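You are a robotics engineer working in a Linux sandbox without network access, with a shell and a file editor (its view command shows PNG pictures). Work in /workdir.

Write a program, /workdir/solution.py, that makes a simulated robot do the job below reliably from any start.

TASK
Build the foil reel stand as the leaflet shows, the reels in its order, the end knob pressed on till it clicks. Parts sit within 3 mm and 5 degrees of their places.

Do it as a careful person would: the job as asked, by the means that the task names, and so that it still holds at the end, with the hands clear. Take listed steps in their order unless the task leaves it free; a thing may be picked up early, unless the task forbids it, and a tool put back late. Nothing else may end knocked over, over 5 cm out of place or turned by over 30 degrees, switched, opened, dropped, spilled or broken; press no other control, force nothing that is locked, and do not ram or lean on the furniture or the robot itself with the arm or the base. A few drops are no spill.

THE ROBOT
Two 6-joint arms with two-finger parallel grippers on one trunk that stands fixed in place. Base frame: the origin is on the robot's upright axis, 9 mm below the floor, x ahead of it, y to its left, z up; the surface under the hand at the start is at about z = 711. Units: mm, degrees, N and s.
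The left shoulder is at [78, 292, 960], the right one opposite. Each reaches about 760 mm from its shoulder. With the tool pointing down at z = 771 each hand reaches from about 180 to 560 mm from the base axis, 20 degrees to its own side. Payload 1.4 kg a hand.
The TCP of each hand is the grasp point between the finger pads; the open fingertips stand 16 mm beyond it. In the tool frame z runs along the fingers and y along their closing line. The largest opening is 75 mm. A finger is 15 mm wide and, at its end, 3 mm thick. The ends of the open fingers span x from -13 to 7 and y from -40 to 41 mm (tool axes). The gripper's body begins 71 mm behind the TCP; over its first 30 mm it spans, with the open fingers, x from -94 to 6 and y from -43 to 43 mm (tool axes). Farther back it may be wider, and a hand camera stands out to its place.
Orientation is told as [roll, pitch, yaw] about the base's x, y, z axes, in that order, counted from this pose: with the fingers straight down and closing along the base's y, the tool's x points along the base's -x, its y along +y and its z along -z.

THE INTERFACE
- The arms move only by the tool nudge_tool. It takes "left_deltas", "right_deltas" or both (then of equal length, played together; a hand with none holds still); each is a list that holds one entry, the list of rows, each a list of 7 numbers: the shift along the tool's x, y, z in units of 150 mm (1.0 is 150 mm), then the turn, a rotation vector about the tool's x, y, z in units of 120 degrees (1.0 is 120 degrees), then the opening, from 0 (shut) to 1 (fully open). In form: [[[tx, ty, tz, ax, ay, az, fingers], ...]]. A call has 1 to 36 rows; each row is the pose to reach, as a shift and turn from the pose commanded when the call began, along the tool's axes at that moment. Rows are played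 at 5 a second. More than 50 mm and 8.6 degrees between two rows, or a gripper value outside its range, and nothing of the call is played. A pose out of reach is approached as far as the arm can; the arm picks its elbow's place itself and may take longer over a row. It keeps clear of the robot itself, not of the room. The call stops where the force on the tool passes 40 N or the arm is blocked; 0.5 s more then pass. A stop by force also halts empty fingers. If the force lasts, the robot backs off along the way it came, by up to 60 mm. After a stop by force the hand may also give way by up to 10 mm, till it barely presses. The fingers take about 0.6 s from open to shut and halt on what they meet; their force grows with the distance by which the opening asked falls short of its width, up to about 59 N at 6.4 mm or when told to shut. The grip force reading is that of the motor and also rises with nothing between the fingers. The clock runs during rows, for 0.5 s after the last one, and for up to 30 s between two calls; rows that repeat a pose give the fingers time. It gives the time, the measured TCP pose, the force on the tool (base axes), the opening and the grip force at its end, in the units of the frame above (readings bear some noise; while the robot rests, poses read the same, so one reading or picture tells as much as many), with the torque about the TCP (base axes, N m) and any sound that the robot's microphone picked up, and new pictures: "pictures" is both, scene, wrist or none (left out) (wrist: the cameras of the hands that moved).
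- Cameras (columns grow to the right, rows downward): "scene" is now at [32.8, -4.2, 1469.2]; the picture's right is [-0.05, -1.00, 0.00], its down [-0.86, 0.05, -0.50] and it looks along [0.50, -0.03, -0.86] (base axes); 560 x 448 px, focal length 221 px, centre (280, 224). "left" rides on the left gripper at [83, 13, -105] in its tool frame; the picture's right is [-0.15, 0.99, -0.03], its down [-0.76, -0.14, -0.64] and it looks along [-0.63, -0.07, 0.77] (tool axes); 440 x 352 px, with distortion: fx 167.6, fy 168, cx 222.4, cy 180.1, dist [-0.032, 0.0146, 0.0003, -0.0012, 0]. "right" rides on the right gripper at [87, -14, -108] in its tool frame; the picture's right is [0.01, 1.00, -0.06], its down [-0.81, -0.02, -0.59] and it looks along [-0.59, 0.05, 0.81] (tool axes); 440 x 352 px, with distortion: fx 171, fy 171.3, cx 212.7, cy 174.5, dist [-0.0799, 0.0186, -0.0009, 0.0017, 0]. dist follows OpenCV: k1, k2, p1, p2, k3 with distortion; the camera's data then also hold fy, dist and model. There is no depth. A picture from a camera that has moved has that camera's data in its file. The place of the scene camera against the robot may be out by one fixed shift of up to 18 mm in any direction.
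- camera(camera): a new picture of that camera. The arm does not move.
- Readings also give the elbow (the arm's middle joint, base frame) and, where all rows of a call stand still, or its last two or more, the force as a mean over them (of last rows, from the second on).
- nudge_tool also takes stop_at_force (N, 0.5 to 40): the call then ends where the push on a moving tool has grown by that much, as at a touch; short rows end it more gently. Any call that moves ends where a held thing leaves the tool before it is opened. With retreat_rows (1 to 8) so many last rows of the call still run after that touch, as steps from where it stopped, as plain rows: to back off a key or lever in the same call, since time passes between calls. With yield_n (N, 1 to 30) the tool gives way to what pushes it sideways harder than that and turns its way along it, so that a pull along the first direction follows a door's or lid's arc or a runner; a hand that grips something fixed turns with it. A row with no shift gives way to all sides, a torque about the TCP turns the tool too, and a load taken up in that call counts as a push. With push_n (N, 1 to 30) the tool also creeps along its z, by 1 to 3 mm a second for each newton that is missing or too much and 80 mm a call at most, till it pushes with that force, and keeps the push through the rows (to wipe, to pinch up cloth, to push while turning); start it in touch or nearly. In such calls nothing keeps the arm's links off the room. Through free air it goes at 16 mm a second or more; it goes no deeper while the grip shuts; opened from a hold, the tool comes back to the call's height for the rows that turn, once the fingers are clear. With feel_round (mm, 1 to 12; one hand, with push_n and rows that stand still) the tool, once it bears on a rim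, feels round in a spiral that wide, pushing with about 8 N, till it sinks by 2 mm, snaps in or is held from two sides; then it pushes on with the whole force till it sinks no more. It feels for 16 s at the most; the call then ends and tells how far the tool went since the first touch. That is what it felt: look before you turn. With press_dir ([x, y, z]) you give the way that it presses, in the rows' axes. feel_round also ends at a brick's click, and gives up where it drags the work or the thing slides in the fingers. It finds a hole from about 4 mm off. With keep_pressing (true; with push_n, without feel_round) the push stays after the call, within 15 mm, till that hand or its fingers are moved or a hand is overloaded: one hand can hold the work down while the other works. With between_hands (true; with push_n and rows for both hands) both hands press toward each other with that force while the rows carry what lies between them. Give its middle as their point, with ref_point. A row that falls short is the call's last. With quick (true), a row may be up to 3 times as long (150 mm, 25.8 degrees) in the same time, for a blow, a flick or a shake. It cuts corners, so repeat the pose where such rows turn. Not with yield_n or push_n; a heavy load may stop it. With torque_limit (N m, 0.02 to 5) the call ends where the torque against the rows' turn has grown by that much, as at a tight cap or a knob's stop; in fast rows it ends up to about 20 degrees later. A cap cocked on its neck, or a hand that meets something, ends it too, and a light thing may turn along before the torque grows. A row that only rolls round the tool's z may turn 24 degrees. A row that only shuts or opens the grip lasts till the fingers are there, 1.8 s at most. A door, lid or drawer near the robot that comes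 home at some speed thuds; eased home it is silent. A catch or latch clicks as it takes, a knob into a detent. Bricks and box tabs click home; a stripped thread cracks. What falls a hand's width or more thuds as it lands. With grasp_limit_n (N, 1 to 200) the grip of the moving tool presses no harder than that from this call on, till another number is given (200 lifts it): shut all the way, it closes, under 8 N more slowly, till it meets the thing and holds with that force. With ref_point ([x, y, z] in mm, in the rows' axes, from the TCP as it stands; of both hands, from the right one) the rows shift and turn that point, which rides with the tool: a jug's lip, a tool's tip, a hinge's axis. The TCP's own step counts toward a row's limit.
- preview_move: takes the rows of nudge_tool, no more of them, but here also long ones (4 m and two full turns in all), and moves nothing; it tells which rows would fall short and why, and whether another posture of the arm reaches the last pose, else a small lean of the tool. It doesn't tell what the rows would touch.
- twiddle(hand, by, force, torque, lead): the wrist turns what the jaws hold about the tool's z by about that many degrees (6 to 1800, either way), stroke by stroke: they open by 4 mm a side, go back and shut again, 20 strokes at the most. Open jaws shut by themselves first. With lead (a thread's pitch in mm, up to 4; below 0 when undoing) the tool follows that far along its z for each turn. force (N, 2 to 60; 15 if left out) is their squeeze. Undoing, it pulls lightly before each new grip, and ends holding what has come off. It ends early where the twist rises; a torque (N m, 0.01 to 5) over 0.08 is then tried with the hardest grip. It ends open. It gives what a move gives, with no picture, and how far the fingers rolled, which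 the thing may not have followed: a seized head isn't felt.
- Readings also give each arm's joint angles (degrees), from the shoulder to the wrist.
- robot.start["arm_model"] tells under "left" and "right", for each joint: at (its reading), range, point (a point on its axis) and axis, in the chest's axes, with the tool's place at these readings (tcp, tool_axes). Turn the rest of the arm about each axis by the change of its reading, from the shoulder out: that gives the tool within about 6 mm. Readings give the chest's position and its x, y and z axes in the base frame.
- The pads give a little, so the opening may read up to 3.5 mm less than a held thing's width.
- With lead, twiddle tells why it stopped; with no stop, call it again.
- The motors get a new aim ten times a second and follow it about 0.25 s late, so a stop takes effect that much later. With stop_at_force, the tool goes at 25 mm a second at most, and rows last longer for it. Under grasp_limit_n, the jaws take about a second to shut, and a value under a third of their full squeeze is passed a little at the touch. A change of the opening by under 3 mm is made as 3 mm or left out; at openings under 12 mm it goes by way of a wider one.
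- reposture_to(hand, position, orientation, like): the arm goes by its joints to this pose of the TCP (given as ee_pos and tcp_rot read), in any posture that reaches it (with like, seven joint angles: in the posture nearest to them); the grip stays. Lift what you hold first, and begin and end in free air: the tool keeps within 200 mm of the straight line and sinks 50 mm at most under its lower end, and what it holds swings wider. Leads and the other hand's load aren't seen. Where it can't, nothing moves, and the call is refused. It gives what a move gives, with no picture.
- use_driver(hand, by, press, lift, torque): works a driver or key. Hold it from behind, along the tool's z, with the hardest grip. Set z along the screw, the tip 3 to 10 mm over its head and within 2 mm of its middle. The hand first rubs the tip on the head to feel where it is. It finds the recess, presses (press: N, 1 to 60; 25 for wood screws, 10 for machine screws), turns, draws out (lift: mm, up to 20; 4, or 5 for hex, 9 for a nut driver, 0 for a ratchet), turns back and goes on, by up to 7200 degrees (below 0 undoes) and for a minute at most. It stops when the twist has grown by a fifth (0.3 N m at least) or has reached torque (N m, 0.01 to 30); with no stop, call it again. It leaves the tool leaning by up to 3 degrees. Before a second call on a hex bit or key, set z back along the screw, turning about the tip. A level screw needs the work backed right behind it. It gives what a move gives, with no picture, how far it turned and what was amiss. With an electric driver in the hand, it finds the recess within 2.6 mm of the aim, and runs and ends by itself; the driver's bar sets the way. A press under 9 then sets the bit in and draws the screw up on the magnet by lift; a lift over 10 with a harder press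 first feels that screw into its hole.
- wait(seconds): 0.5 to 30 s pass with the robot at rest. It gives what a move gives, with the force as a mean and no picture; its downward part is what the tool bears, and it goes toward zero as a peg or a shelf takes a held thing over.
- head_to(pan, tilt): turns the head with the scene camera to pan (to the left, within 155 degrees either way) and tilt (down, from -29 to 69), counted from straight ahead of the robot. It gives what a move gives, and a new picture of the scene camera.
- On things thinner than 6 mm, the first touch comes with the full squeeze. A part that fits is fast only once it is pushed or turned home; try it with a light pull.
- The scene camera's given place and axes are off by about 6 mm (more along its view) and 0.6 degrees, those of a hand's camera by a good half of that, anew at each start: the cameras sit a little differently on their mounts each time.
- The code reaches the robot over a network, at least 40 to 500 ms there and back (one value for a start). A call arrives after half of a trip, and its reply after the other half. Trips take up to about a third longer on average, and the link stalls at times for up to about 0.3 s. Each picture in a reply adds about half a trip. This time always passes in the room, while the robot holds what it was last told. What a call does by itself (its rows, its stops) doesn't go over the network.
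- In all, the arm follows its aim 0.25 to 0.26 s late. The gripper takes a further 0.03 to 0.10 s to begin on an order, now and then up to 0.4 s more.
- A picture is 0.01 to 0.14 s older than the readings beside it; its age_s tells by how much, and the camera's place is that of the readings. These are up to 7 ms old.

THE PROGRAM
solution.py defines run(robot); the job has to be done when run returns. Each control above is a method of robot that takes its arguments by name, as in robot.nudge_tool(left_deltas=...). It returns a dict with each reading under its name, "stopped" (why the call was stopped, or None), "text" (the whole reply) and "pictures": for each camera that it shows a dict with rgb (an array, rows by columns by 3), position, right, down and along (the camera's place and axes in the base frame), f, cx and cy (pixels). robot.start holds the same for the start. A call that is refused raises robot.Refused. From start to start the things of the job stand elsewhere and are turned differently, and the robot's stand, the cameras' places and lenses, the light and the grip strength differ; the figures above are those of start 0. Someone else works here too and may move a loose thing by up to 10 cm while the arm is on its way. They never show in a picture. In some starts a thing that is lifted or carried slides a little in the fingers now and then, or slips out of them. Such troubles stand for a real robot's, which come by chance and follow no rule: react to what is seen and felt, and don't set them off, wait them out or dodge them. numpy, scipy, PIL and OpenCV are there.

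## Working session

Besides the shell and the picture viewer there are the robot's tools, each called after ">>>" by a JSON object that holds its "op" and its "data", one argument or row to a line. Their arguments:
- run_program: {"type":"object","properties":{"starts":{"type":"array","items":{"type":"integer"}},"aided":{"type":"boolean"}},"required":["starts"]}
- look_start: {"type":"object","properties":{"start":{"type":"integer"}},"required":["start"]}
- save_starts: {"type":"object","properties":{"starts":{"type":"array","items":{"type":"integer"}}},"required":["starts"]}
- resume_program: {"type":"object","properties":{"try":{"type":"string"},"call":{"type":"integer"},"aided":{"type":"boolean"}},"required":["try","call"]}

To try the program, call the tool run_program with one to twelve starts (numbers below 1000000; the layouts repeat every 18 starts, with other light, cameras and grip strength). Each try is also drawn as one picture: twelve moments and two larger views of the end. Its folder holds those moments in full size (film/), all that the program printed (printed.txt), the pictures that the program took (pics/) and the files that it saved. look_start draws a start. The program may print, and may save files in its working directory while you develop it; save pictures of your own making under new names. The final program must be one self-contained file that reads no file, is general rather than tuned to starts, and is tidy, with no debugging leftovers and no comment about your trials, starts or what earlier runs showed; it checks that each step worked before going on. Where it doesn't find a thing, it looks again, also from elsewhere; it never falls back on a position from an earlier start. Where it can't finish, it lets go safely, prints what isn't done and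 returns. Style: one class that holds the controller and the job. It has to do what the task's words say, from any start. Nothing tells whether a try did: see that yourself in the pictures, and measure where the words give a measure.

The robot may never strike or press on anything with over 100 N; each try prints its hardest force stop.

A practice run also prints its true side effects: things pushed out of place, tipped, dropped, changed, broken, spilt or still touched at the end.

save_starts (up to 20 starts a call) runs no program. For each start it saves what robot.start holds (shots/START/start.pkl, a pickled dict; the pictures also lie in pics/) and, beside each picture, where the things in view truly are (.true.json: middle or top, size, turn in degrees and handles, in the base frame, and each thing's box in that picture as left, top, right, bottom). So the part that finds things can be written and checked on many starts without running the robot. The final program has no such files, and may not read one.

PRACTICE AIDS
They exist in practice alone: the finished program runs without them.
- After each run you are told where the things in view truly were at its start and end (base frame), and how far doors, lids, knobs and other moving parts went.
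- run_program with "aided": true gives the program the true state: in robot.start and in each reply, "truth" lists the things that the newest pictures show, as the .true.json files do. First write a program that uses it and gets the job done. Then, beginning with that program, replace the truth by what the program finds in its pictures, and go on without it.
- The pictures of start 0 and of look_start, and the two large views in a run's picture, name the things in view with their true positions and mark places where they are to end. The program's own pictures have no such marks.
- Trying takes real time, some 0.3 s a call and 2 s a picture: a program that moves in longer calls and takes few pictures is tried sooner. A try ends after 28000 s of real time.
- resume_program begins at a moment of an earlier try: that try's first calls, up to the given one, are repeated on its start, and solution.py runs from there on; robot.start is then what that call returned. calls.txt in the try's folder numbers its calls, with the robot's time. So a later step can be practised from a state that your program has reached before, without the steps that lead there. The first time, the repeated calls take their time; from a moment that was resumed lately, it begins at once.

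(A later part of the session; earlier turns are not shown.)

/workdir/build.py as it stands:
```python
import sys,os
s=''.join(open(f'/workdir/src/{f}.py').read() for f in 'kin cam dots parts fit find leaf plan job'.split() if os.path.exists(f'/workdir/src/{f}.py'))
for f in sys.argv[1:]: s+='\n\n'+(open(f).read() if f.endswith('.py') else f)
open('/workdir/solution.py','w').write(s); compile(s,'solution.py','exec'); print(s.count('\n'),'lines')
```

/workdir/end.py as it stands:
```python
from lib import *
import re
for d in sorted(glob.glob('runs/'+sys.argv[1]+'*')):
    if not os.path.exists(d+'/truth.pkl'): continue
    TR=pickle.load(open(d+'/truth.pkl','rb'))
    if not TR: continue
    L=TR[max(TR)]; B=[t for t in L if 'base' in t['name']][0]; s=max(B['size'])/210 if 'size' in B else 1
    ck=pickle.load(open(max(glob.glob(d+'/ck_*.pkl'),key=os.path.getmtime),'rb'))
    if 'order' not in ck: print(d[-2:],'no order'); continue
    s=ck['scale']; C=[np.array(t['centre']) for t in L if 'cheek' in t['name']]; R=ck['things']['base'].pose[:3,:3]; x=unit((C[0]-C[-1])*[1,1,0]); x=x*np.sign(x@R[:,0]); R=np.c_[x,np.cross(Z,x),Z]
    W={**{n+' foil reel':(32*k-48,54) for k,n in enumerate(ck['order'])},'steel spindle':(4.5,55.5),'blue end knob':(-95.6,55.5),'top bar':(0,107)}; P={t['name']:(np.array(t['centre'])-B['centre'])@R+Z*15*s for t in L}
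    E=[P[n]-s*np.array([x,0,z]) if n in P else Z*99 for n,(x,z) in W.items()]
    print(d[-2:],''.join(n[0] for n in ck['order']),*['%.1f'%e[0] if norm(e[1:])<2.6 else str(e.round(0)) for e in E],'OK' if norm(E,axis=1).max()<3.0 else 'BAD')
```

>>> {"op": "run_program", "data": {
  "starts": [101,106,107,108,109,110,111,112,113,114,115,116],
  "aided": true
}}

```text
start 101: the program ran to its end; ended at 677 s after 386 calls; force stops 0; side effects: none; picture: runs/047_start101/film.png
truly, at the start (base frame, mm): reel stand base middle [478.0, 157.0, 719.0], turned -85.0 degrees; stand cheek middle [433.0, 365.0, 764.0], turned -76.0 degrees; stand cheek middle [450.0, 297.0, 764.0], turned -76.0 degrees; red foil reel middle [318.0, 185.0, 738.0], turned 174.0 degrees; silver foil reel middle [274.0, 366.0, 738.0], turned 108.0 degrees; copper foil reel middle [303.0, 245.0, 738.0], turned 174.0 degrees; dark foil reel middle [288.0, 305.0, 738.0], turned -92.0 degrees; steel spindle middle [368.0, -149.0, 725.0], turned 13.0 degrees; top bar middle [523.0, -82.0, 713.0], turned -39.0 degrees; blue end knob middle [320.0, 50.0, 721.0], turned 104.0 degrees; leaflet middle [711.0, 248.0, 846.0], turned -74.0 degrees
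truly, at the end (base frame, mm): reel stand base middle [458.0, 138.0, 719.0], turned -70.0 degrees; stand cheek middle [432.0, 207.0, 764.0], turned -70.0 degrees; stand cheek middle [482.0, 69.0, 764.0], turned -70.0 degrees; red foil reel middle [441.0, 181.0, 757.0], turned 20.0 degrees; silver foil reel middle [452.0, 152.0, 757.0], turned 20.0 degrees; copper foil reel middle [463.0, 121.0, 757.0], turned 20.0 degrees; dark foil reel middle [473.0, 93.0, 757.0], turned -160.0 degrees; steel spindle middle [459.0, 132.0, 759.0], turned -160.0 degrees; top bar middle [456.0, 138.0, 811.0], turned -70.0 degrees; blue end knob middle [425.0, 226.0, 759.0], turned -160.0 degrees

start 106: the program ran to its end; ended at 773 s after 445 calls; force stops 0; side effects: none; picture: runs/047_start106/film.png
truly, at the start (base frame, mm): reel stand base middle [484.0, -262.0, 720.0], turned 160.0 degrees; stand cheek middle [558.0, 112.0, 764.0], turned -99.0 degrees; stand cheek middle [547.0, 43.0, 764.0], turned -99.0 degrees; copper foil reel middle [391.0, 51.0, 739.0], turned -109.0 degrees; silver foil reel middle [410.0, 174.0, 739.0], turned 143.0 degrees; red foil reel middle [382.0, -10.0, 739.0], turned -109.0 degrees; dark foil reel middle [401.0, 112.0, 739.0], turned -109.0 degrees; steel spindle middle [301.0, -338.0, 726.0], turned -9.0 degrees; top bar middle [265.0, -217.0, 714.0], turned 80.0 degrees; blue end knob middle [332.0, -136.0, 722.0], turned 81.0 degrees; leaflet middle [772.0, -158.0, 837.0], turned -100.0 degrees
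truly, at the end (base frame, mm): reel stand base middle [433.0, -197.0, 720.0], turned -100.0 degrees; stand cheek middle [445.0, -126.0, 764.0], turned -99.0 degrees; stand cheek middle [422.0, -268.0, 764.0], turned -100.0 degrees; copper foil reel middle [441.0, -149.0, 758.0], turned 171.0 degrees; silver foil reel middle [435.0, -182.0, 758.0], turned 171.0 degrees; red foil reel middle [430.0, -212.0, 758.0], turned -10.0 degrees; dark foil reel middle [425.0, -245.0, 758.0], turned -9.0 degrees; steel spindle middle [432.0, -202.0, 760.0], turned -10.0 degrees; top bar middle [433.0, -196.0, 811.0], turned 80.0 degrees; blue end knob middle [448.0, -104.0, 760.0], turned -9.0 degrees

start 107: the program ran to its end; ended at 897 s after 479 calls; force stops 0; side effects: none; picture: runs/047_start107/film.png
truly, at the start (base frame, mm): reel stand base middle [499.0, -58.0, 707.0], turned -80.0 degrees; stand cheek middle [466.0, 203.0, 750.0], turned -90.0 degrees; stand cheek middle [468.0, 136.0, 750.0], turned -92.0 degrees; copper foil reel middle [312.0, 118.0, 726.0], turned -114.0 degrees; silver foil reel middle [311.0, 242.0, 726.0], turned 85.0 degrees; red foil reel middle [312.0, 56.0, 726.0], turned -114.0 degrees; dark foil reel middle [311.0, 180.0, 726.0], turned -118.0 degrees; steel spindle middle [285.0, -280.0, 713.0], turned -1.0 degrees; top bar middle [417.0, -330.0, 701.0], turned -16.0 degrees; blue end knob middle [283.0, -77.0, 709.0], turned -90.0 degrees; leaflet middle [692.0, -127.0, 834.0], turned -92.0 degrees
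truly, at the end (base frame, mm): reel stand base middle [428.0, -29.0, 707.0], turned -89.0 degrees; stand cheek middle [425.0, 42.0, 750.0], turned -89.0 degrees; stand cheek middle [428.0, -99.0, 750.0], turned -89.0 degrees; copper foil reel middle [426.0, 17.0, 744.0], turned 1.0 degrees; silver foil reel middle [427.0, -14.0, 744.0], turned 1.0 degrees; red foil reel middle [427.0, -43.0, 744.0], turned 1.0 degrees; dark foil reel middle [428.0, -73.0, 744.0], turned -179.0 degrees; steel spindle middle [427.0, -35.0, 745.0], turned 1.0 degrees; top bar middle [426.0, -29.0, 795.0], turned 91.0 degrees; blue end knob middle [424.0, 61.0, 745.0], turned -179.0 degrees

start 108: the program ran to its end; ended at 662 s after 357 calls; force stops 0; side effects: none; picture: runs/047_start108/film.png
truly, at the start (base frame, mm): reel stand base middle [538.0, -98.0, 726.0], turned -148.0 degrees; stand cheek middle [590.0, 173.0, 770.0], turned -101.0 degrees; stand cheek middle [577.0, 105.0, 770.0], turned -101.0 degrees; copper foil reel middle [421.0, 119.0, 745.0], turned -68.0 degrees; silver foil reel middle [446.0, 241.0, 745.0], turned 78.0 degrees; red foil reel middle [409.0, 58.0, 745.0], turned -70.0 degrees; dark foil reel middle [434.0, 180.0, 745.0], turned -70.0 degrees; steel spindle middle [314.0, -265.0, 731.0], turned 171.0 degrees; top bar middle [514.0, -317.0, 720.0], turned -2.0 degrees; blue end knob middle [354.0, -65.0, 728.0], turned 79.0 degrees; leaflet middle [787.0, -88.0, 833.0], turned -112.0 degrees
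truly, at the end (base frame, mm): reel stand base middle [445.0, -119.0, 726.0], turned -101.0 degrees; stand cheek middle [459.0, -48.0, 770.0], turned -101.0 degrees; stand cheek middle [431.0, -189.0, 770.0], turned -101.0 degrees; copper foil reel middle [454.0, -72.0, 764.0], turned -11.0 degrees; silver foil reel middle [448.0, -103.0, 764.0], turned -11.0 degrees; red foil reel middle [441.0, -135.0, 764.0], turned -11.0 degrees; dark foil reel middle [436.0, -165.0, 764.0], turned 169.0 degrees; steel spindle middle [444.0, -124.0, 765.0], turned -162.0 degrees; top bar middle [445.0, -118.0, 816.0], turned 79.0 degrees; blue end knob middle [463.0, -27.0, 765.0], turned 168.0 degrees

start 109: the program ran to its end; ended at 738 s after 401 calls; force stops 0; side effects: none; picture: runs/047_start109/film.png
truly, at the start (base frame, mm): reel stand base middle [360.0, -303.0, 725.0], turned -98.0 degrees; stand cheek middle [494.0, 63.0, 768.0], turned -101.0 degrees; stand cheek middle [482.0, -1.0, 768.0], turned -101.0 degrees; copper foil reel middle [326.0, 10.0, 744.0], turned 141.0 degrees; silver foil reel middle [350.0, 132.0, 744.0], turned -116.0 degrees; red foil reel middle [315.0, -51.0, 744.0], turned 77.0 degrees; dark foil reel middle [338.0, 71.0, 744.0], turned 141.0 degrees; steel spindle middle [222.0, -374.0, 731.0], turned -12.0 degrees; top bar middle [318.0, -507.0, 720.0], turned 155.0 degrees; blue end knob middle [260.0, -175.0, 727.0], turned -101.0 degrees; leaflet middle [670.0, -303.0, 846.0], turned -119.0 degrees
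truly, at the end (base frame, mm): reel stand base middle [408.0, -186.0, 725.0], turned -101.0 degrees; stand cheek middle [420.0, -118.0, 768.0], turned -100.0 degrees; stand cheek middle [395.0, -253.0, 768.0], turned -101.0 degrees; copper foil reel middle [416.0, -142.0, 761.0], turned 169.0 degrees; silver foil reel middle [410.0, -172.0, 761.0], turned 169.0 degrees; red foil reel middle [404.0, -201.0, 761.0], turned 169.0 degrees; dark foil reel middle [399.0, -229.0, 761.0], turned 169.0 degrees; steel spindle middle [407.0, -190.0, 763.0], turned 171.0 degrees; top bar middle [408.0, -186.0, 812.0], turned -101.0 degrees; blue end knob middle [425.0, -98.0, 763.0], turned 167.0 degrees

start 110: the program ran to its end; ended at 681 s after 368 calls; force stops 0; side effects: none; picture: runs/047_start110/film.png
truly, at the start (base frame, mm): reel stand base middle [575.0, -166.0, 710.0], turned 42.0 degrees; stand cheek middle [485.0, 250.0, 754.0], turned -76.0 degrees; stand cheek middle [501.0, 183.0, 754.0], turned -76.0 degrees; red foil reel middle [369.0, 70.0, 729.0], turned -88.0 degrees; silver foil reel middle [325.0, 251.0, 729.0], turned -98.0 degrees; copper foil reel middle [354.0, 130.0, 729.0], turned -88.0 degrees; dark foil reel middle [339.0, 191.0, 729.0], turned -88.0 degrees; steel spindle middle [418.0, -263.0, 716.0], turned -166.0 degrees; top bar middle [324.0, -92.0, 704.0], turned 114.0 degrees; blue end knob middle [370.0, -65.0, 712.0], turned 104.0 degrees
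truly, at the end (base frame, mm): reel stand base middle [496.0, 0.0, 710.0], turned -91.0 degrees; stand cheek middle [497.0, 72.0, 754.0], turned -91.0 degrees; stand cheek middle [495.0, -71.0, 754.0], turned -91.0 degrees; red foil reel middle [496.0, 46.0, 747.0], turned -1.0 degrees; silver foil reel middle [496.0, 15.0, 747.0], turned -1.0 degrees; copper foil reel middle [496.0, -15.0, 747.0], turned -1.0 degrees; dark foil reel middle [495.0, -47.0, 747.0], turned 179.0 degrees; steel spindle middle [496.0, -5.0, 749.0], turned -180.0 degrees; top bar middle [497.0, 1.0, 800.0], turned 89.0 degrees; blue end knob middle [498.0, 93.0, 749.0], turned 176.0 degrees

start 111: the program ran to its end; ended at 641 s after 378 calls; force stops 0; side effects: none; picture: runs/047_start111/film.png
truly, at the start (base frame, mm): reel stand base middle [499.0, 123.0, 716.0], turned 88.0 degrees; stand cheek middle [447.0, 383.0, 760.0], turned -76.0 degrees; stand cheek middle [463.0, 316.0, 760.0], turned -76.0 degrees; red foil reel middle [332.0, 202.0, 735.0], turned -75.0 degrees; silver foil reel middle [287.0, 383.0, 735.0], turned -74.0 degrees; copper foil reel middle [317.0, 262.0, 735.0], turned -74.0 degrees; dark foil reel middle [302.0, 323.0, 735.0], turned -74.0 degrees; steel spindle middle [384.0, -131.0, 722.0], turned 7.0 degrees; top bar middle [504.0, -120.0, 710.0], turned -30.0 degrees; blue end knob middle [334.0, 67.0, 718.0], turned 104.0 degrees; leaflet middle [744.0, 181.0, 835.0], turned -71.0 degrees
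truly, at the end (base frame, mm): reel stand base middle [451.0, 142.0, 716.0], turned -89.0 degrees; stand cheek middle [451.0, 214.0, 760.0], turned -90.0 degrees; stand cheek middle [452.0, 69.0, 760.0], turned -89.0 degrees; red foil reel middle [451.0, 189.0, 754.0], turned 0.0 degrees; silver foil reel middle [451.0, 157.0, 754.0], turned 0.0 degrees; copper foil reel middle [451.0, 127.0, 754.0], turned 0.0 degrees; dark foil reel middle [451.0, 95.0, 754.0], turned 1.0 degrees; steel spindle middle [451.0, 135.0, 756.0], turned -178.0 degrees; top bar middle [450.0, 141.0, 807.0], turned -90.0 degrees

start 112: the program ran to its end; ended at 96 s after 28 calls; force stops 0; side effects: none; picture: runs/047_start112/film.png
truly, at the start (base frame, mm): reel stand base middle [445.0, -272.0, 722.0], turned 103.0 degrees; stand cheek middle [513.0, 100.0, 767.0], turned -101.0 degrees; stand cheek middle [500.0, 31.0, 767.0], turned -101.0 degrees; copper foil reel middle [344.0, 45.0, 741.0], turned 71.0 degrees; silver foil reel middle [368.0, 167.0, 741.0], turned -104.0 degrees; red foil reel middle [333.0, -16.0, 741.0], turned 102.0 degrees; dark foil reel middle [356.0, 106.0, 741.0], turned 71.0 degrees; steel spindle middle [239.0, -340.0, 728.0], turned -11.0 degrees; top bar middle [285.0, -296.0, 716.0], turned -99.0 degrees; blue end knob middle [278.0, -140.0, 724.0], turned 159.0 degrees; leaflet middle [711.0, -241.0, 841.0], turned -109.0 degrees
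truly, at the end (base frame, mm): reel stand base middle [445.0, -272.0, 722.0], turned 103.0 degrees; stand cheek middle [513.0, 100.0, 767.0], turned -101.0 degrees; stand cheek middle [500.0, 31.0, 767.0], turned -101.0 degrees; copper foil reel middle [344.0, 45.0, 741.0], turned 71.0 degrees; silver foil reel middle [368.0, 167.0, 741.0], turned -104.0 degrees; red foil reel middle [333.0, -16.0, 741.0], turned 102.0 degrees; dark foil reel middle [356.0, 106.0, 741.0], turned 71.0 degrees; steel spindle middle [239.0, -340.0, 728.0], turned -11.0 degrees; top bar middle [285.0, -296.0, 716.0], turned -99.0 degrees; blue end knob middle [278.0, -140.0, 724.0], turned 159.0 degrees

start 113: the program ran to its end; ended at 762 s after 393 calls; force stops 0; side effects: none; picture: runs/047_start113/film.png
truly, at the start (base frame, mm): reel stand base middle [569.0, -137.0, 713.0], turned 133.0 degrees; stand cheek middle [612.0, 159.0, 755.0], turned -95.0 degrees; stand cheek middle [606.0, 92.0, 755.0], turned -95.0 degrees; copper foil reel middle [450.0, 88.0, 731.0], turned 80.0 degrees; silver foil reel middle [461.0, 211.0, 731.0], turned 87.0 degrees; red foil reel middle [445.0, 26.0, 731.0], turned 80.0 degrees; dark foil reel middle [456.0, 150.0, 731.0], turned 80.0 degrees; steel spindle middle [386.0, -305.0, 718.0], turned -6.0 degrees; top bar middle [559.0, -340.0, 707.0], turned 160.0 degrees; blue end knob middle [403.0, -103.0, 714.0], turned -95.0 degrees
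truly, at the end (base frame, mm): reel stand base middle [540.0, -54.0, 713.0], turned -99.0 degrees; stand cheek middle [551.0, 15.0, 755.0], turned -99.0 degrees; stand cheek middle [528.0, -122.0, 755.0], turned -100.0 degrees; copper foil reel middle [548.0, -9.0, 749.0], turned -9.0 degrees; silver foil reel middle [543.0, -39.0, 749.0], turned -9.0 degrees; red foil reel middle [538.0, -67.0, 749.0], turned 170.0 degrees; dark foil reel middle [533.0, -98.0, 749.0], turned 171.0 degrees; steel spindle middle [540.0, -58.0, 751.0], turned -9.0 degrees; top bar middle [539.0, -54.0, 800.0], turned -100.0 degrees

start 114: the program ran to its end; ended at 597 s after 324 calls; force stops 0; side effects: none; picture: runs/047_start114/film.png
truly, at the start (base frame, mm): reel stand base middle [543.0, -124.0, 709.0], turned -113.0 degrees; stand cheek middle [620.0, 148.0, 752.0], turned -102.0 degrees; stand cheek middle [607.0, 82.0, 752.0], turned -102.0 degrees; red foil reel middle [439.0, 36.0, 727.0], turned -113.0 degrees; silver foil reel middle [477.0, 218.0, 727.0], turned 74.0 degrees; copper foil reel middle [451.0, 97.0, 727.0], turned -113.0 degrees; dark foil reel middle [464.0, 158.0, 727.0], turned -113.0 degrees; steel spindle middle [341.0, -286.0, 714.0], turned 170.0 degrees; top bar middle [496.0, -393.0, 703.0], turned -157.0 degrees; blue end knob middle [382.0, -87.0, 711.0], turned -102.0 degrees; leaflet middle [765.0, -214.0, 820.0], turned -97.0 degrees
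truly, at the end (base frame, mm): reel stand base middle [518.0, -55.0, 709.0], turned -109.0 degrees; stand cheek middle [542.0, 12.0, 752.0], turned -109.0 degrees; stand cheek middle [496.0, -120.0, 752.0], turned -109.0 degrees; red foil reel middle [534.0, -11.0, 746.0], turned -19.0 degrees; silver foil reel middle [524.0, -40.0, 746.0], turned -19.0 degrees; copper foil reel middle [514.0, -69.0, 746.0], turned -19.0 degrees; dark foil reel middle [504.0, -98.0, 746.0], turned 161.0 degrees; steel spindle middle [517.0, -59.0, 747.0], turned -27.0 degrees; top bar middle [520.0, -53.0, 797.0], turned -109.0 degrees; blue end knob middle [549.0, 32.0, 747.0], turned 161.0 degrees

start 115: the program ran to its end; ended at 985 s after 486 calls; force stops 0; side effects: none; picture: runs/047_start115/film.png
truly, at the start (base frame, mm): reel stand base middle [570.0, 87.0, 716.0], turned 106.0 degrees; stand cheek middle [476.0, 354.0, 759.0], turned -76.0 degrees; stand cheek middle [492.0, 288.0, 759.0], turned -76.0 degrees; copper foil reel middle [345.0, 235.0, 735.0], turned 20.0 degrees; silver foil reel middle [316.0, 356.0, 735.0], turned 7.0 degrees; red foil reel middle [360.0, 175.0, 735.0], turned 20.0 degrees; dark foil reel middle [331.0, 296.0, 735.0], turned 20.0 degrees; steel spindle middle [409.0, -158.0, 722.0], turned -166.0 degrees; top bar middle [574.0, -179.0, 710.0], turned 42.0 degrees; blue end knob middle [361.0, 40.0, 718.0], turned -76.0 degrees; leaflet middle [738.0, 240.0, 845.0], turned -80.0 degrees
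truly, at the end (base frame, mm): reel stand base middle [509.0, 116.0, 716.0], turned -111.0 degrees; stand cheek middle [534.0, 182.0, 759.0], turned -110.0 degrees; stand cheek middle [483.0, 49.0, 759.0], turned -111.0 degrees; copper foil reel middle [524.0, 158.0, 753.0], turned -21.0 degrees; silver foil reel middle [514.0, 129.0, 753.0], turned -21.0 degrees; red foil reel middle [503.0, 100.0, 753.0], turned 159.0 degrees; dark foil reel middle [492.0, 72.0, 753.0], turned 159.0 degrees; steel spindle middle [506.0, 111.0, 755.0], turned -24.0 degrees; top bar middle [509.0, 114.0, 805.0], turned 69.0 degrees

start 116: the program ran to its end; ended at 764 s after 369 calls; force stops 0; side effects: none; picture: runs/047_start116/film.png
truly, at the start (base frame, mm): reel stand base middle [554.0, -326.0, 721.0], turned -83.0 degrees; stand cheek middle [570.0, 117.0, 765.0], turned -94.0 degrees; stand cheek middle [565.0, 50.0, 765.0], turned -94.0 degrees; copper foil reel middle [410.0, 43.0, 740.0], turned 2.0 degrees; silver foil reel middle [418.0, 167.0, 740.0], turned -10.0 degrees; red foil reel middle [405.0, -18.0, 740.0], turned 2.0 degrees; dark foil reel middle [414.0, 105.0, 740.0], turned 2.0 degrees; steel spindle middle [352.0, -351.0, 727.0], turned 177.0 degrees; top bar middle [435.0, -247.0, 715.0], turned 80.0 degrees; blue end knob middle [366.0, -148.0, 723.0], turned -94.0 degrees
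truly, at the end (base frame, mm): reel stand base middle [530.0, -80.0, 721.0], turned -89.0 degrees; stand cheek middle [529.0, -9.0, 765.0], turned -90.0 degrees; stand cheek middle [530.0, -150.0, 765.0], turned -89.0 degrees; copper foil reel middle [529.0, -34.0, 758.0], turned 1.0 degrees; silver foil reel middle [529.0, -65.0, 758.0], turned -179.0 degrees; red foil reel middle [530.0, -95.0, 758.0], turned -179.0 degrees; dark foil reel middle [530.0, -126.0, 758.0], turned -179.0 degrees; steel spindle middle [529.0, -84.0, 760.0], turned 0.0 degrees; top bar middle [530.0, -80.0, 810.0], turned 91.0 degrees; blue end knob middle [528.0, 13.0, 760.0], turned 12.0 degrees
```

```bash
cd /workdir; ./sm 047 "" 10; ./py end.py 047
```

```text
runs/047_start101: ba26 ch42 ch58 re75 da92 co110 si128 sp152 kn237 ba283 
runs/047_start106: ba26 ch37 ch58 co78 da96 re112 si130 sp165 kn253 ba295 
runs/047_start107: ba28 ch41 ch59 co74 da89 re109 si130 sp170 kn273 ba318 
 66 SLID cheek [3.2 -0.4 1.1 -0.3 -0.9 -0.1]
runs/047_start108: ba26 ch38 ch58 co75 da94 re119 si140 sp184 kn230 ba273 
 47 SLID cheek [3.1 -0.1 2.8 -0.5 -0.8 0.1]
 116 fit dark 0.78/2 0.89/2 0.23/4 0.31/7 None
runs/047_start109: ba26 ch38 ch56 co72 da91 re112 si130 sp185 kn257 ba292 
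runs/047_start110: ba26 ch50 ch68 re87 da102 co130 si153 sp173 kn262 ba300 
 127 fit dark 0.71/4 0.40/4 0.19/7 0.19/13 None
runs/047_start111: ba26 ch40 ch56 re71 da86 co103 si120 sp152 kn211 ba249 
runs/047_start112: ba26 
 PRINT Trouble: there is no place at which the arms can build the stand [(persist, 1962), (set_base, 2079), (set_base, 1918)]
 PRINT Trouble: there is no place at which the arms can build the stand [(persist, 1962), (set_base, 2079), (set_base, 1918)]
 PRINT Trouble: there is no place at which the arms can build the stand [(persist, 1962), (set_base, 2079), (set_base, 1918)]
 PRINT Trouble: there is no place at which the arms can build the stand [(persist, 1962), (set_base, 2079), (set_base, 1918)]
 PRINT Trouble: there is no place at which the arms can build the stand [(persist, 1962), (set_base, 2079), (set_base, 1918)]
 PRINT Trouble: there is no place at which the arms can build the stand [(persist, 1962), (set_base, 2079), (set_base, 1918)]
 PRINT Trouble: there is no place at which the arms can build the stand [(persist, 1962), (set_base, 2079), (set_base, 1918)]
 PRINT Trouble: there is no place at which the arms can build the stand [(persist, 1962), (set_base, 2079), (set_base, 1918)]
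 PRINT Not done Not fitted: cheek 1, cheek 2, copper, dark, red, silver, spindle, knob, bar []
runs/047_start113: ba26 ch42 ch60 co81 da102 re128 si150 sp174 kn255 ba297 
 50 SLID cheek [3.3 -0.1 2.5 0.1 -0.4 0.1]
 69 SLID cheek [2.6 -0.3 2 1 -0.6 -0.3]
 125 fit dark 0.59/5 0.53/4 0.23/7 0.28/10 None
runs/047_start114: ba26 ch38 ch58 re77 da94 co117 si144 sp166 kn219 ba258 
 47 SLID cheek [-1.7 -0.9 -6 0.3 1.5 -0.2]
 114 fit dark 1.00/2 0.90/2 0.47/9 0.37/10 None
runs/047_start115: ba26 ch39 ch56 co73 da91 re109 si130 sp258 kn353 ba394 
 63 SLID cheek [2.8 -1.3 -2.4 -0.1 -0.3 0 ]
 81 SLID copper [-1.2 -3.2 -2.9 -0.5 0.2 -0.3]
 190 fit silver 0.19/16 0.18/16 0.25/19 0.21/20 None
 192 fit silver 0.23/32 0.28/44 0.17/41 0.16/43 None
 194 fit silver 0.41/50 0.41/50 0.19/58 0.21/66 None
 PRINT Trouble: the silver is not where it was [(set_part, 1977), (set_reel, 1744), (add_to_stand, 1699)]
 204 found silver [508 130.1 83.4] tilt 52 [([520.0, 122.0, 785.0], 143)]
 PRINT Trouble: the reels cant be seen [(space_reels, 1868), (gauge_reels, 2088), (gauge_reels, 1854)]
 367 SLID knob [-1.3 -2.3 2.5 0.7 -0.3 0.1]
runs/047_start116: ba28 ch42 ch58 co75 da97 re122 si153 sp193 kn258 ba294 
 66 SLID cheek [2.7 -1 2.1 -0.3 0 0.1]
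 119 fit dark 0.70/2 0.60/2 0.20/6 0.15/11 None
 142 fit red 0.49/98 0.50/92 0.47/93 0.19/104 None
 144 fit red 0.55/144 0.49/136 0.50/136 0.39/156 None
 PRINT Trouble: the red is not where it was [(set_part, 1977), (set_reel, 1744), (add_to_stand, 1699)]
 153 found red [523 -96.8 49.3] tilt 1 [([531.0, -100.0, 758.0], 90)]
 220 SLID spindle [0.6 -2.1 -0.9 -3 -0.1 -0.6]
01 rscd 1.3 0.6 1.8 -0.1 1.5 0.7 -0.7 OK
06 csrd -1.1 0.7 -0.6 1.1 0.6 0.5 -1.0 OK
07 csrd -0.3 0.2 -1.3 -1.7 1.7 1.0 -0.0 OK
08 csrd -0.8 -0.6 0.8 -0.2 0.7 0.0 -1.0 OK
09 csrd 0.1 0.8 0.5 -0.9 -0.1 -0.3 0.0 OK
10 rscd 0.5 0.5 -0.5 0.5 0.6 -0.4 -1.0 OK
11 rscd -0.0 0.7 -0.7 0.0 2.6 2.6 1.0 OK
12 csrd [340. 158. -20.] [433. 157. -20.] [215. 157. -20.] [308. 157. -20.] [-109.  190.  -34.] [193. 189. -38.] [-53. 153. -97.] BAD
13 csrd -0.1 -0.1 -2.0 -1.0 -0.3 [ 0.  0. 99.] 0.2 BAD
14 rscd -0.8 -0.8 -0.8 -0.8 -0.2 -0.7 -2.5 OK
15 csrd 1.4 1.4 1.8 1.2 1.4 [ 0.  0. 99.] 1.9 BAD
16 csrd 0.2 0.4 -0.4 -0.2 -0.3 -1.0 0.0 OK
```

```bash
cd /workdir && ls && wc -l src/*.py && cat lib.py && cat go.sh && ./lg 112 60
```

```text
build.py
dry.sh
ed.py
end.py
gg
go.sh
lg
lib.py
mont.py
par
pics
py
rc.py
runs
shots
sm
solution.py
src
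start0
th
tmp
tr.py
vw.py
    73 src/cam.py
   182 src/dots.py
   223 src/find.py
   123 src/fit.py
   795 src/job.py
   120 src/kin.py
   174 src/parts.py
   315 src/plan.py
  2005 total
import pickle,json,glob,os,sys,time
for f in os.environ.get('PARTS','kin cam dots parts fit find leaf plan job').split():
    p=f'/workdir/src/{f}.py'
    if os.path.exists(p): exec(compile(open(p).read(),p,'exec'))
np.set_printoptions(precision=2,suppress=True,linewidth=170)
def save(n,im): cv2.imwrite('/workdir/tmp/'+n+'.png',np.clip(im,0,255).astype(np.uint8)[...,::-1] if im.ndim==3 else np.clip(im,0,255).astype(np.uint8))
def ortho(v,F,a,b,ra,rb,off=(0,0,0),sc=4,grid=10):
    A,B=np.meshgrid(np.arange(ra[0],ra[1],1/sc),np.arange(rb[0],rb[1],1/sc))
    P=carry(F,A[...,None]*a+B[...,None]*b+np.array(off)); im=np.ascontiguousarray(np.clip(sample(v.rgb.astype(np.float32),project(v,P))*1.4,0,255).astype(np.uint8))
    for x in range(int(np.ceil(ra[0]/grid))*grid,ra[1],grid):
        for y in range(int(np.ceil(rb[0]/grid))*grid,rb[1],grid): cv2.circle(im,(int((x-ra[0])*sc),int((y-rb[0])*sc)),2 if x%50==0 and y%50==0 else 1,(255,0,0) if x==0 or y==0 else (0,255,255),-1)
    return im
def tile(ims,cols):
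    H=max(i.shape[0] for i in ims);W=max(i.shape[1] for i in ims)
    ims=[cv2.copyMakeBorder(i,0,H-i.shape[0],0,W-i.shape[1],0) for i in ims]
    while len(ims)%cols: ims.append(np.zeros_like(ims[0]))
    return np.vstack([np.hstack(ims[i:i+cols]) for i in range(0,len(ims),cols)])
def draw(v,items,sc=3,crop=None,rot=True,allv=False):
    im=cv2.resize(np.clip(v.rgb,0,255).astype(np.uint8),None,fx=sc,fy=sc,interpolation=cv2.INTER_CUBIC); eye=v.pose[:3,3]; PP=[]
    for it in items:
        if not any(b.lines or b.rings for b in it.shape): continue
        P,_=edge_points(it,eye,max(1,1.5*np.linalg.norm(it.pose[:3,3]-eye)/v.focal[0])); d,_,_=cast(items+getattr(v,'hands',[]),eye,unit(P-eye))
        p=project(v,P[allv|(d>np.linalg.norm(P-eye,axis=1)-2)]); p=p[in_picture(v,p)]; PP.append(p)
        for x,y in ((p+.5)*sc).astype(int): im[y,x]=(0,255,255)
    if crop and len(PP[0]):
        c=((PP[0].min(0)+PP[0].max(0))/2*sc).astype(int); c=np.clip(c,crop//2,np.array(im.shape[1::-1])-crop//2); im=im[c[1]-crop//2:c[1]+crop//2,c[0]-crop//2:c[0]+crop//2]
    return np.ascontiguousarray(im[::-1,::-1]) if rot and v.size[0]==440 else im
def survey_of(s):
    B=pickle.load(open(sorted(glob.glob(f'runs/*_start{s}/survey.pkl'))[-1],'rb'))
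    for a in B['arms'].values(): a.errors=np.delete(a.errors,range(12,18))
    for v in [B['scene']]+B['views']:
        v.rgb=v.rgb.astype(np.float32); v.hands=[]; balance(v); v.state=getattr(v,'state',None)
        if v.state: v.hands=[SimpleNamespace(kind='hand',pose=v.pose@inverse(moved(v.state.eye,B['arms'][v.state.hand].errors[18:24])),scale=1,shape=hand_shape(75))]
    return SimpleNamespace(**B)
def truth_of(s):
    T={}
    for f in glob.glob(f'/workdir/shots/{s}/pics/*.true.json'):
        d=json.load(open(f))
        for t in (d if isinstance(d,list) else d['things']): T[t['name']]=t
    return T
def replay(run):
    d=sorted(glob.glob('/workdir/runs/*'+run))[-1]; f=d+'/sv.pkl'
    if not os.path.exists(f):
        rec=pickle.load(open(d+'/rec.pkl','rb')); b=Builder.__new__(Builder); pics=[p for p in sorted(glob.glob(d+'/pics/*.png')) if '000_' not in p]
        cks=sorted(glob.glob(d+'/ck_*.pkl'),key=lambda p:int(p.split('ck_')[1][:-4])); vars(b).update(pickle.load(open(cks[0],'rb'))); b.surveys=0
        ns=[int(l.split()[0]) for l in open(d+'/calls.txt') if 'camera' in l or 'head_to' in l]
        def pic(**o):
            k=ns.pop(0)
            p=pics.pop(0); n,c=os.path.basename(p)[:-4].split('_'); j=json.load(open(p[:-3]+'json')); j['rgb']=cv2.imread(p)[...,::-1]; r=[x for x in rec if x['n']<k][-1]
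            for h,a in b.arms.items(): a.q=r[h][1]; a.gap=75
            return {'pictures':{c:j}}
        b.robot=SimpleNamespace(camera=pic,head_to=pic); b.glide=b.reposture=lambda *a:0
        V=b.survey()
        for v in V: v.rgb=v.rgb.astype(np.uint8); del v.even,v.opponent
        pickle.dump((V,b.marks,b.things),open(f,'wb'))
    b=Builder.__new__(Builder); V,b.marks,b.things=pickle.load(open(f,'rb')); b.depth=table_depth(b.marks); b.scale=.98
    for v in V: v.rgb=v.rgb.astype(np.float32); balance(v)
    return b,V
#!/bin/bash
# go.sh LAST [batch [codefile]]  (checkpoint is chosen by the joints)
cd /workdir; echo "last=$1" > tmp/cfg.py; [ -n "$2" ] && echo "ck='/workdir/runs/$2*/ck_*.pkl'" >> tmp/cfg.py; [ -n "$3" ] && echo "code=open('/workdir/$3').read()" >> tmp/cfg.py; python3 build.py tmp/dev.py; python3 -m pyflakes solution.py 2>/dev/null | head
runs/047_start112
 26 look right 4 None
 26 fit leaflet 0.96/229 [-0.1 1.1 -2.7 0 -0.2 -0.1]
 order (['copper', 'silver', 'red', 'dark'], np.float64(0.628172955629378))
 ['copper', 'silver', 'red', 'dark'] 0.988
 == CK 26 base t 66.3
 PRINT Trouble: there is no place at which the arms can build the stand [('persist', 1962), ('set_base', 2079), ('set_base', 1918)]
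 26 recover
 == CK 26 recover t 66.3
 PRINT Trouble: there is no place at which the arms can build the stand [('persist', 1962), ('set_base', 2079), ('set_base', 1918)]
 27 recover
 == CK 27 recover t 73.4
 PRINT Trouble: there is no place at which the arms can build the stand [('persist', 1962), ('set_base', 2079), ('set_base', 1918)]
 27 recover
 == CK 27 recover t 73.4
 PRINT Trouble: there is no place at which the arms can build the stand [('persist', 1962), ('set_base', 2079), ('set_base', 1918)]
 27 recover
 == CK 27 recover t 73.4
 PRINT Trouble: there is no place at which the arms can build the stand [('persist', 1962), ('set_base', 2079), ('set_base', 1918)]
 27 recover
 == CK 27 recover t 73.4
 PRINT Trouble: there is no place at which the arms can build the stand [('persist', 1962), ('set_base', 2079), ('set_base', 1918)]
 27 recover
 == CK 27 recover t 73.4
 PRINT Trouble: there is no place at which the arms can build the stand [('persist', 1962), ('set_base', 2079), ('set_base', 1918)]
 27 recover
 == CK 27 recover t 73.4
 PRINT Trouble: there is no place at which the arms can build the stand [('persist', 1962), ('set_base', 2079), ('set_base', 1918)]
 27 recover
 == CK 27 recover t 73.4
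 PRINT Not done Not fitted: cheek 1, cheek 2, copper, dark, red, silver, spindle, knob, bar []
```

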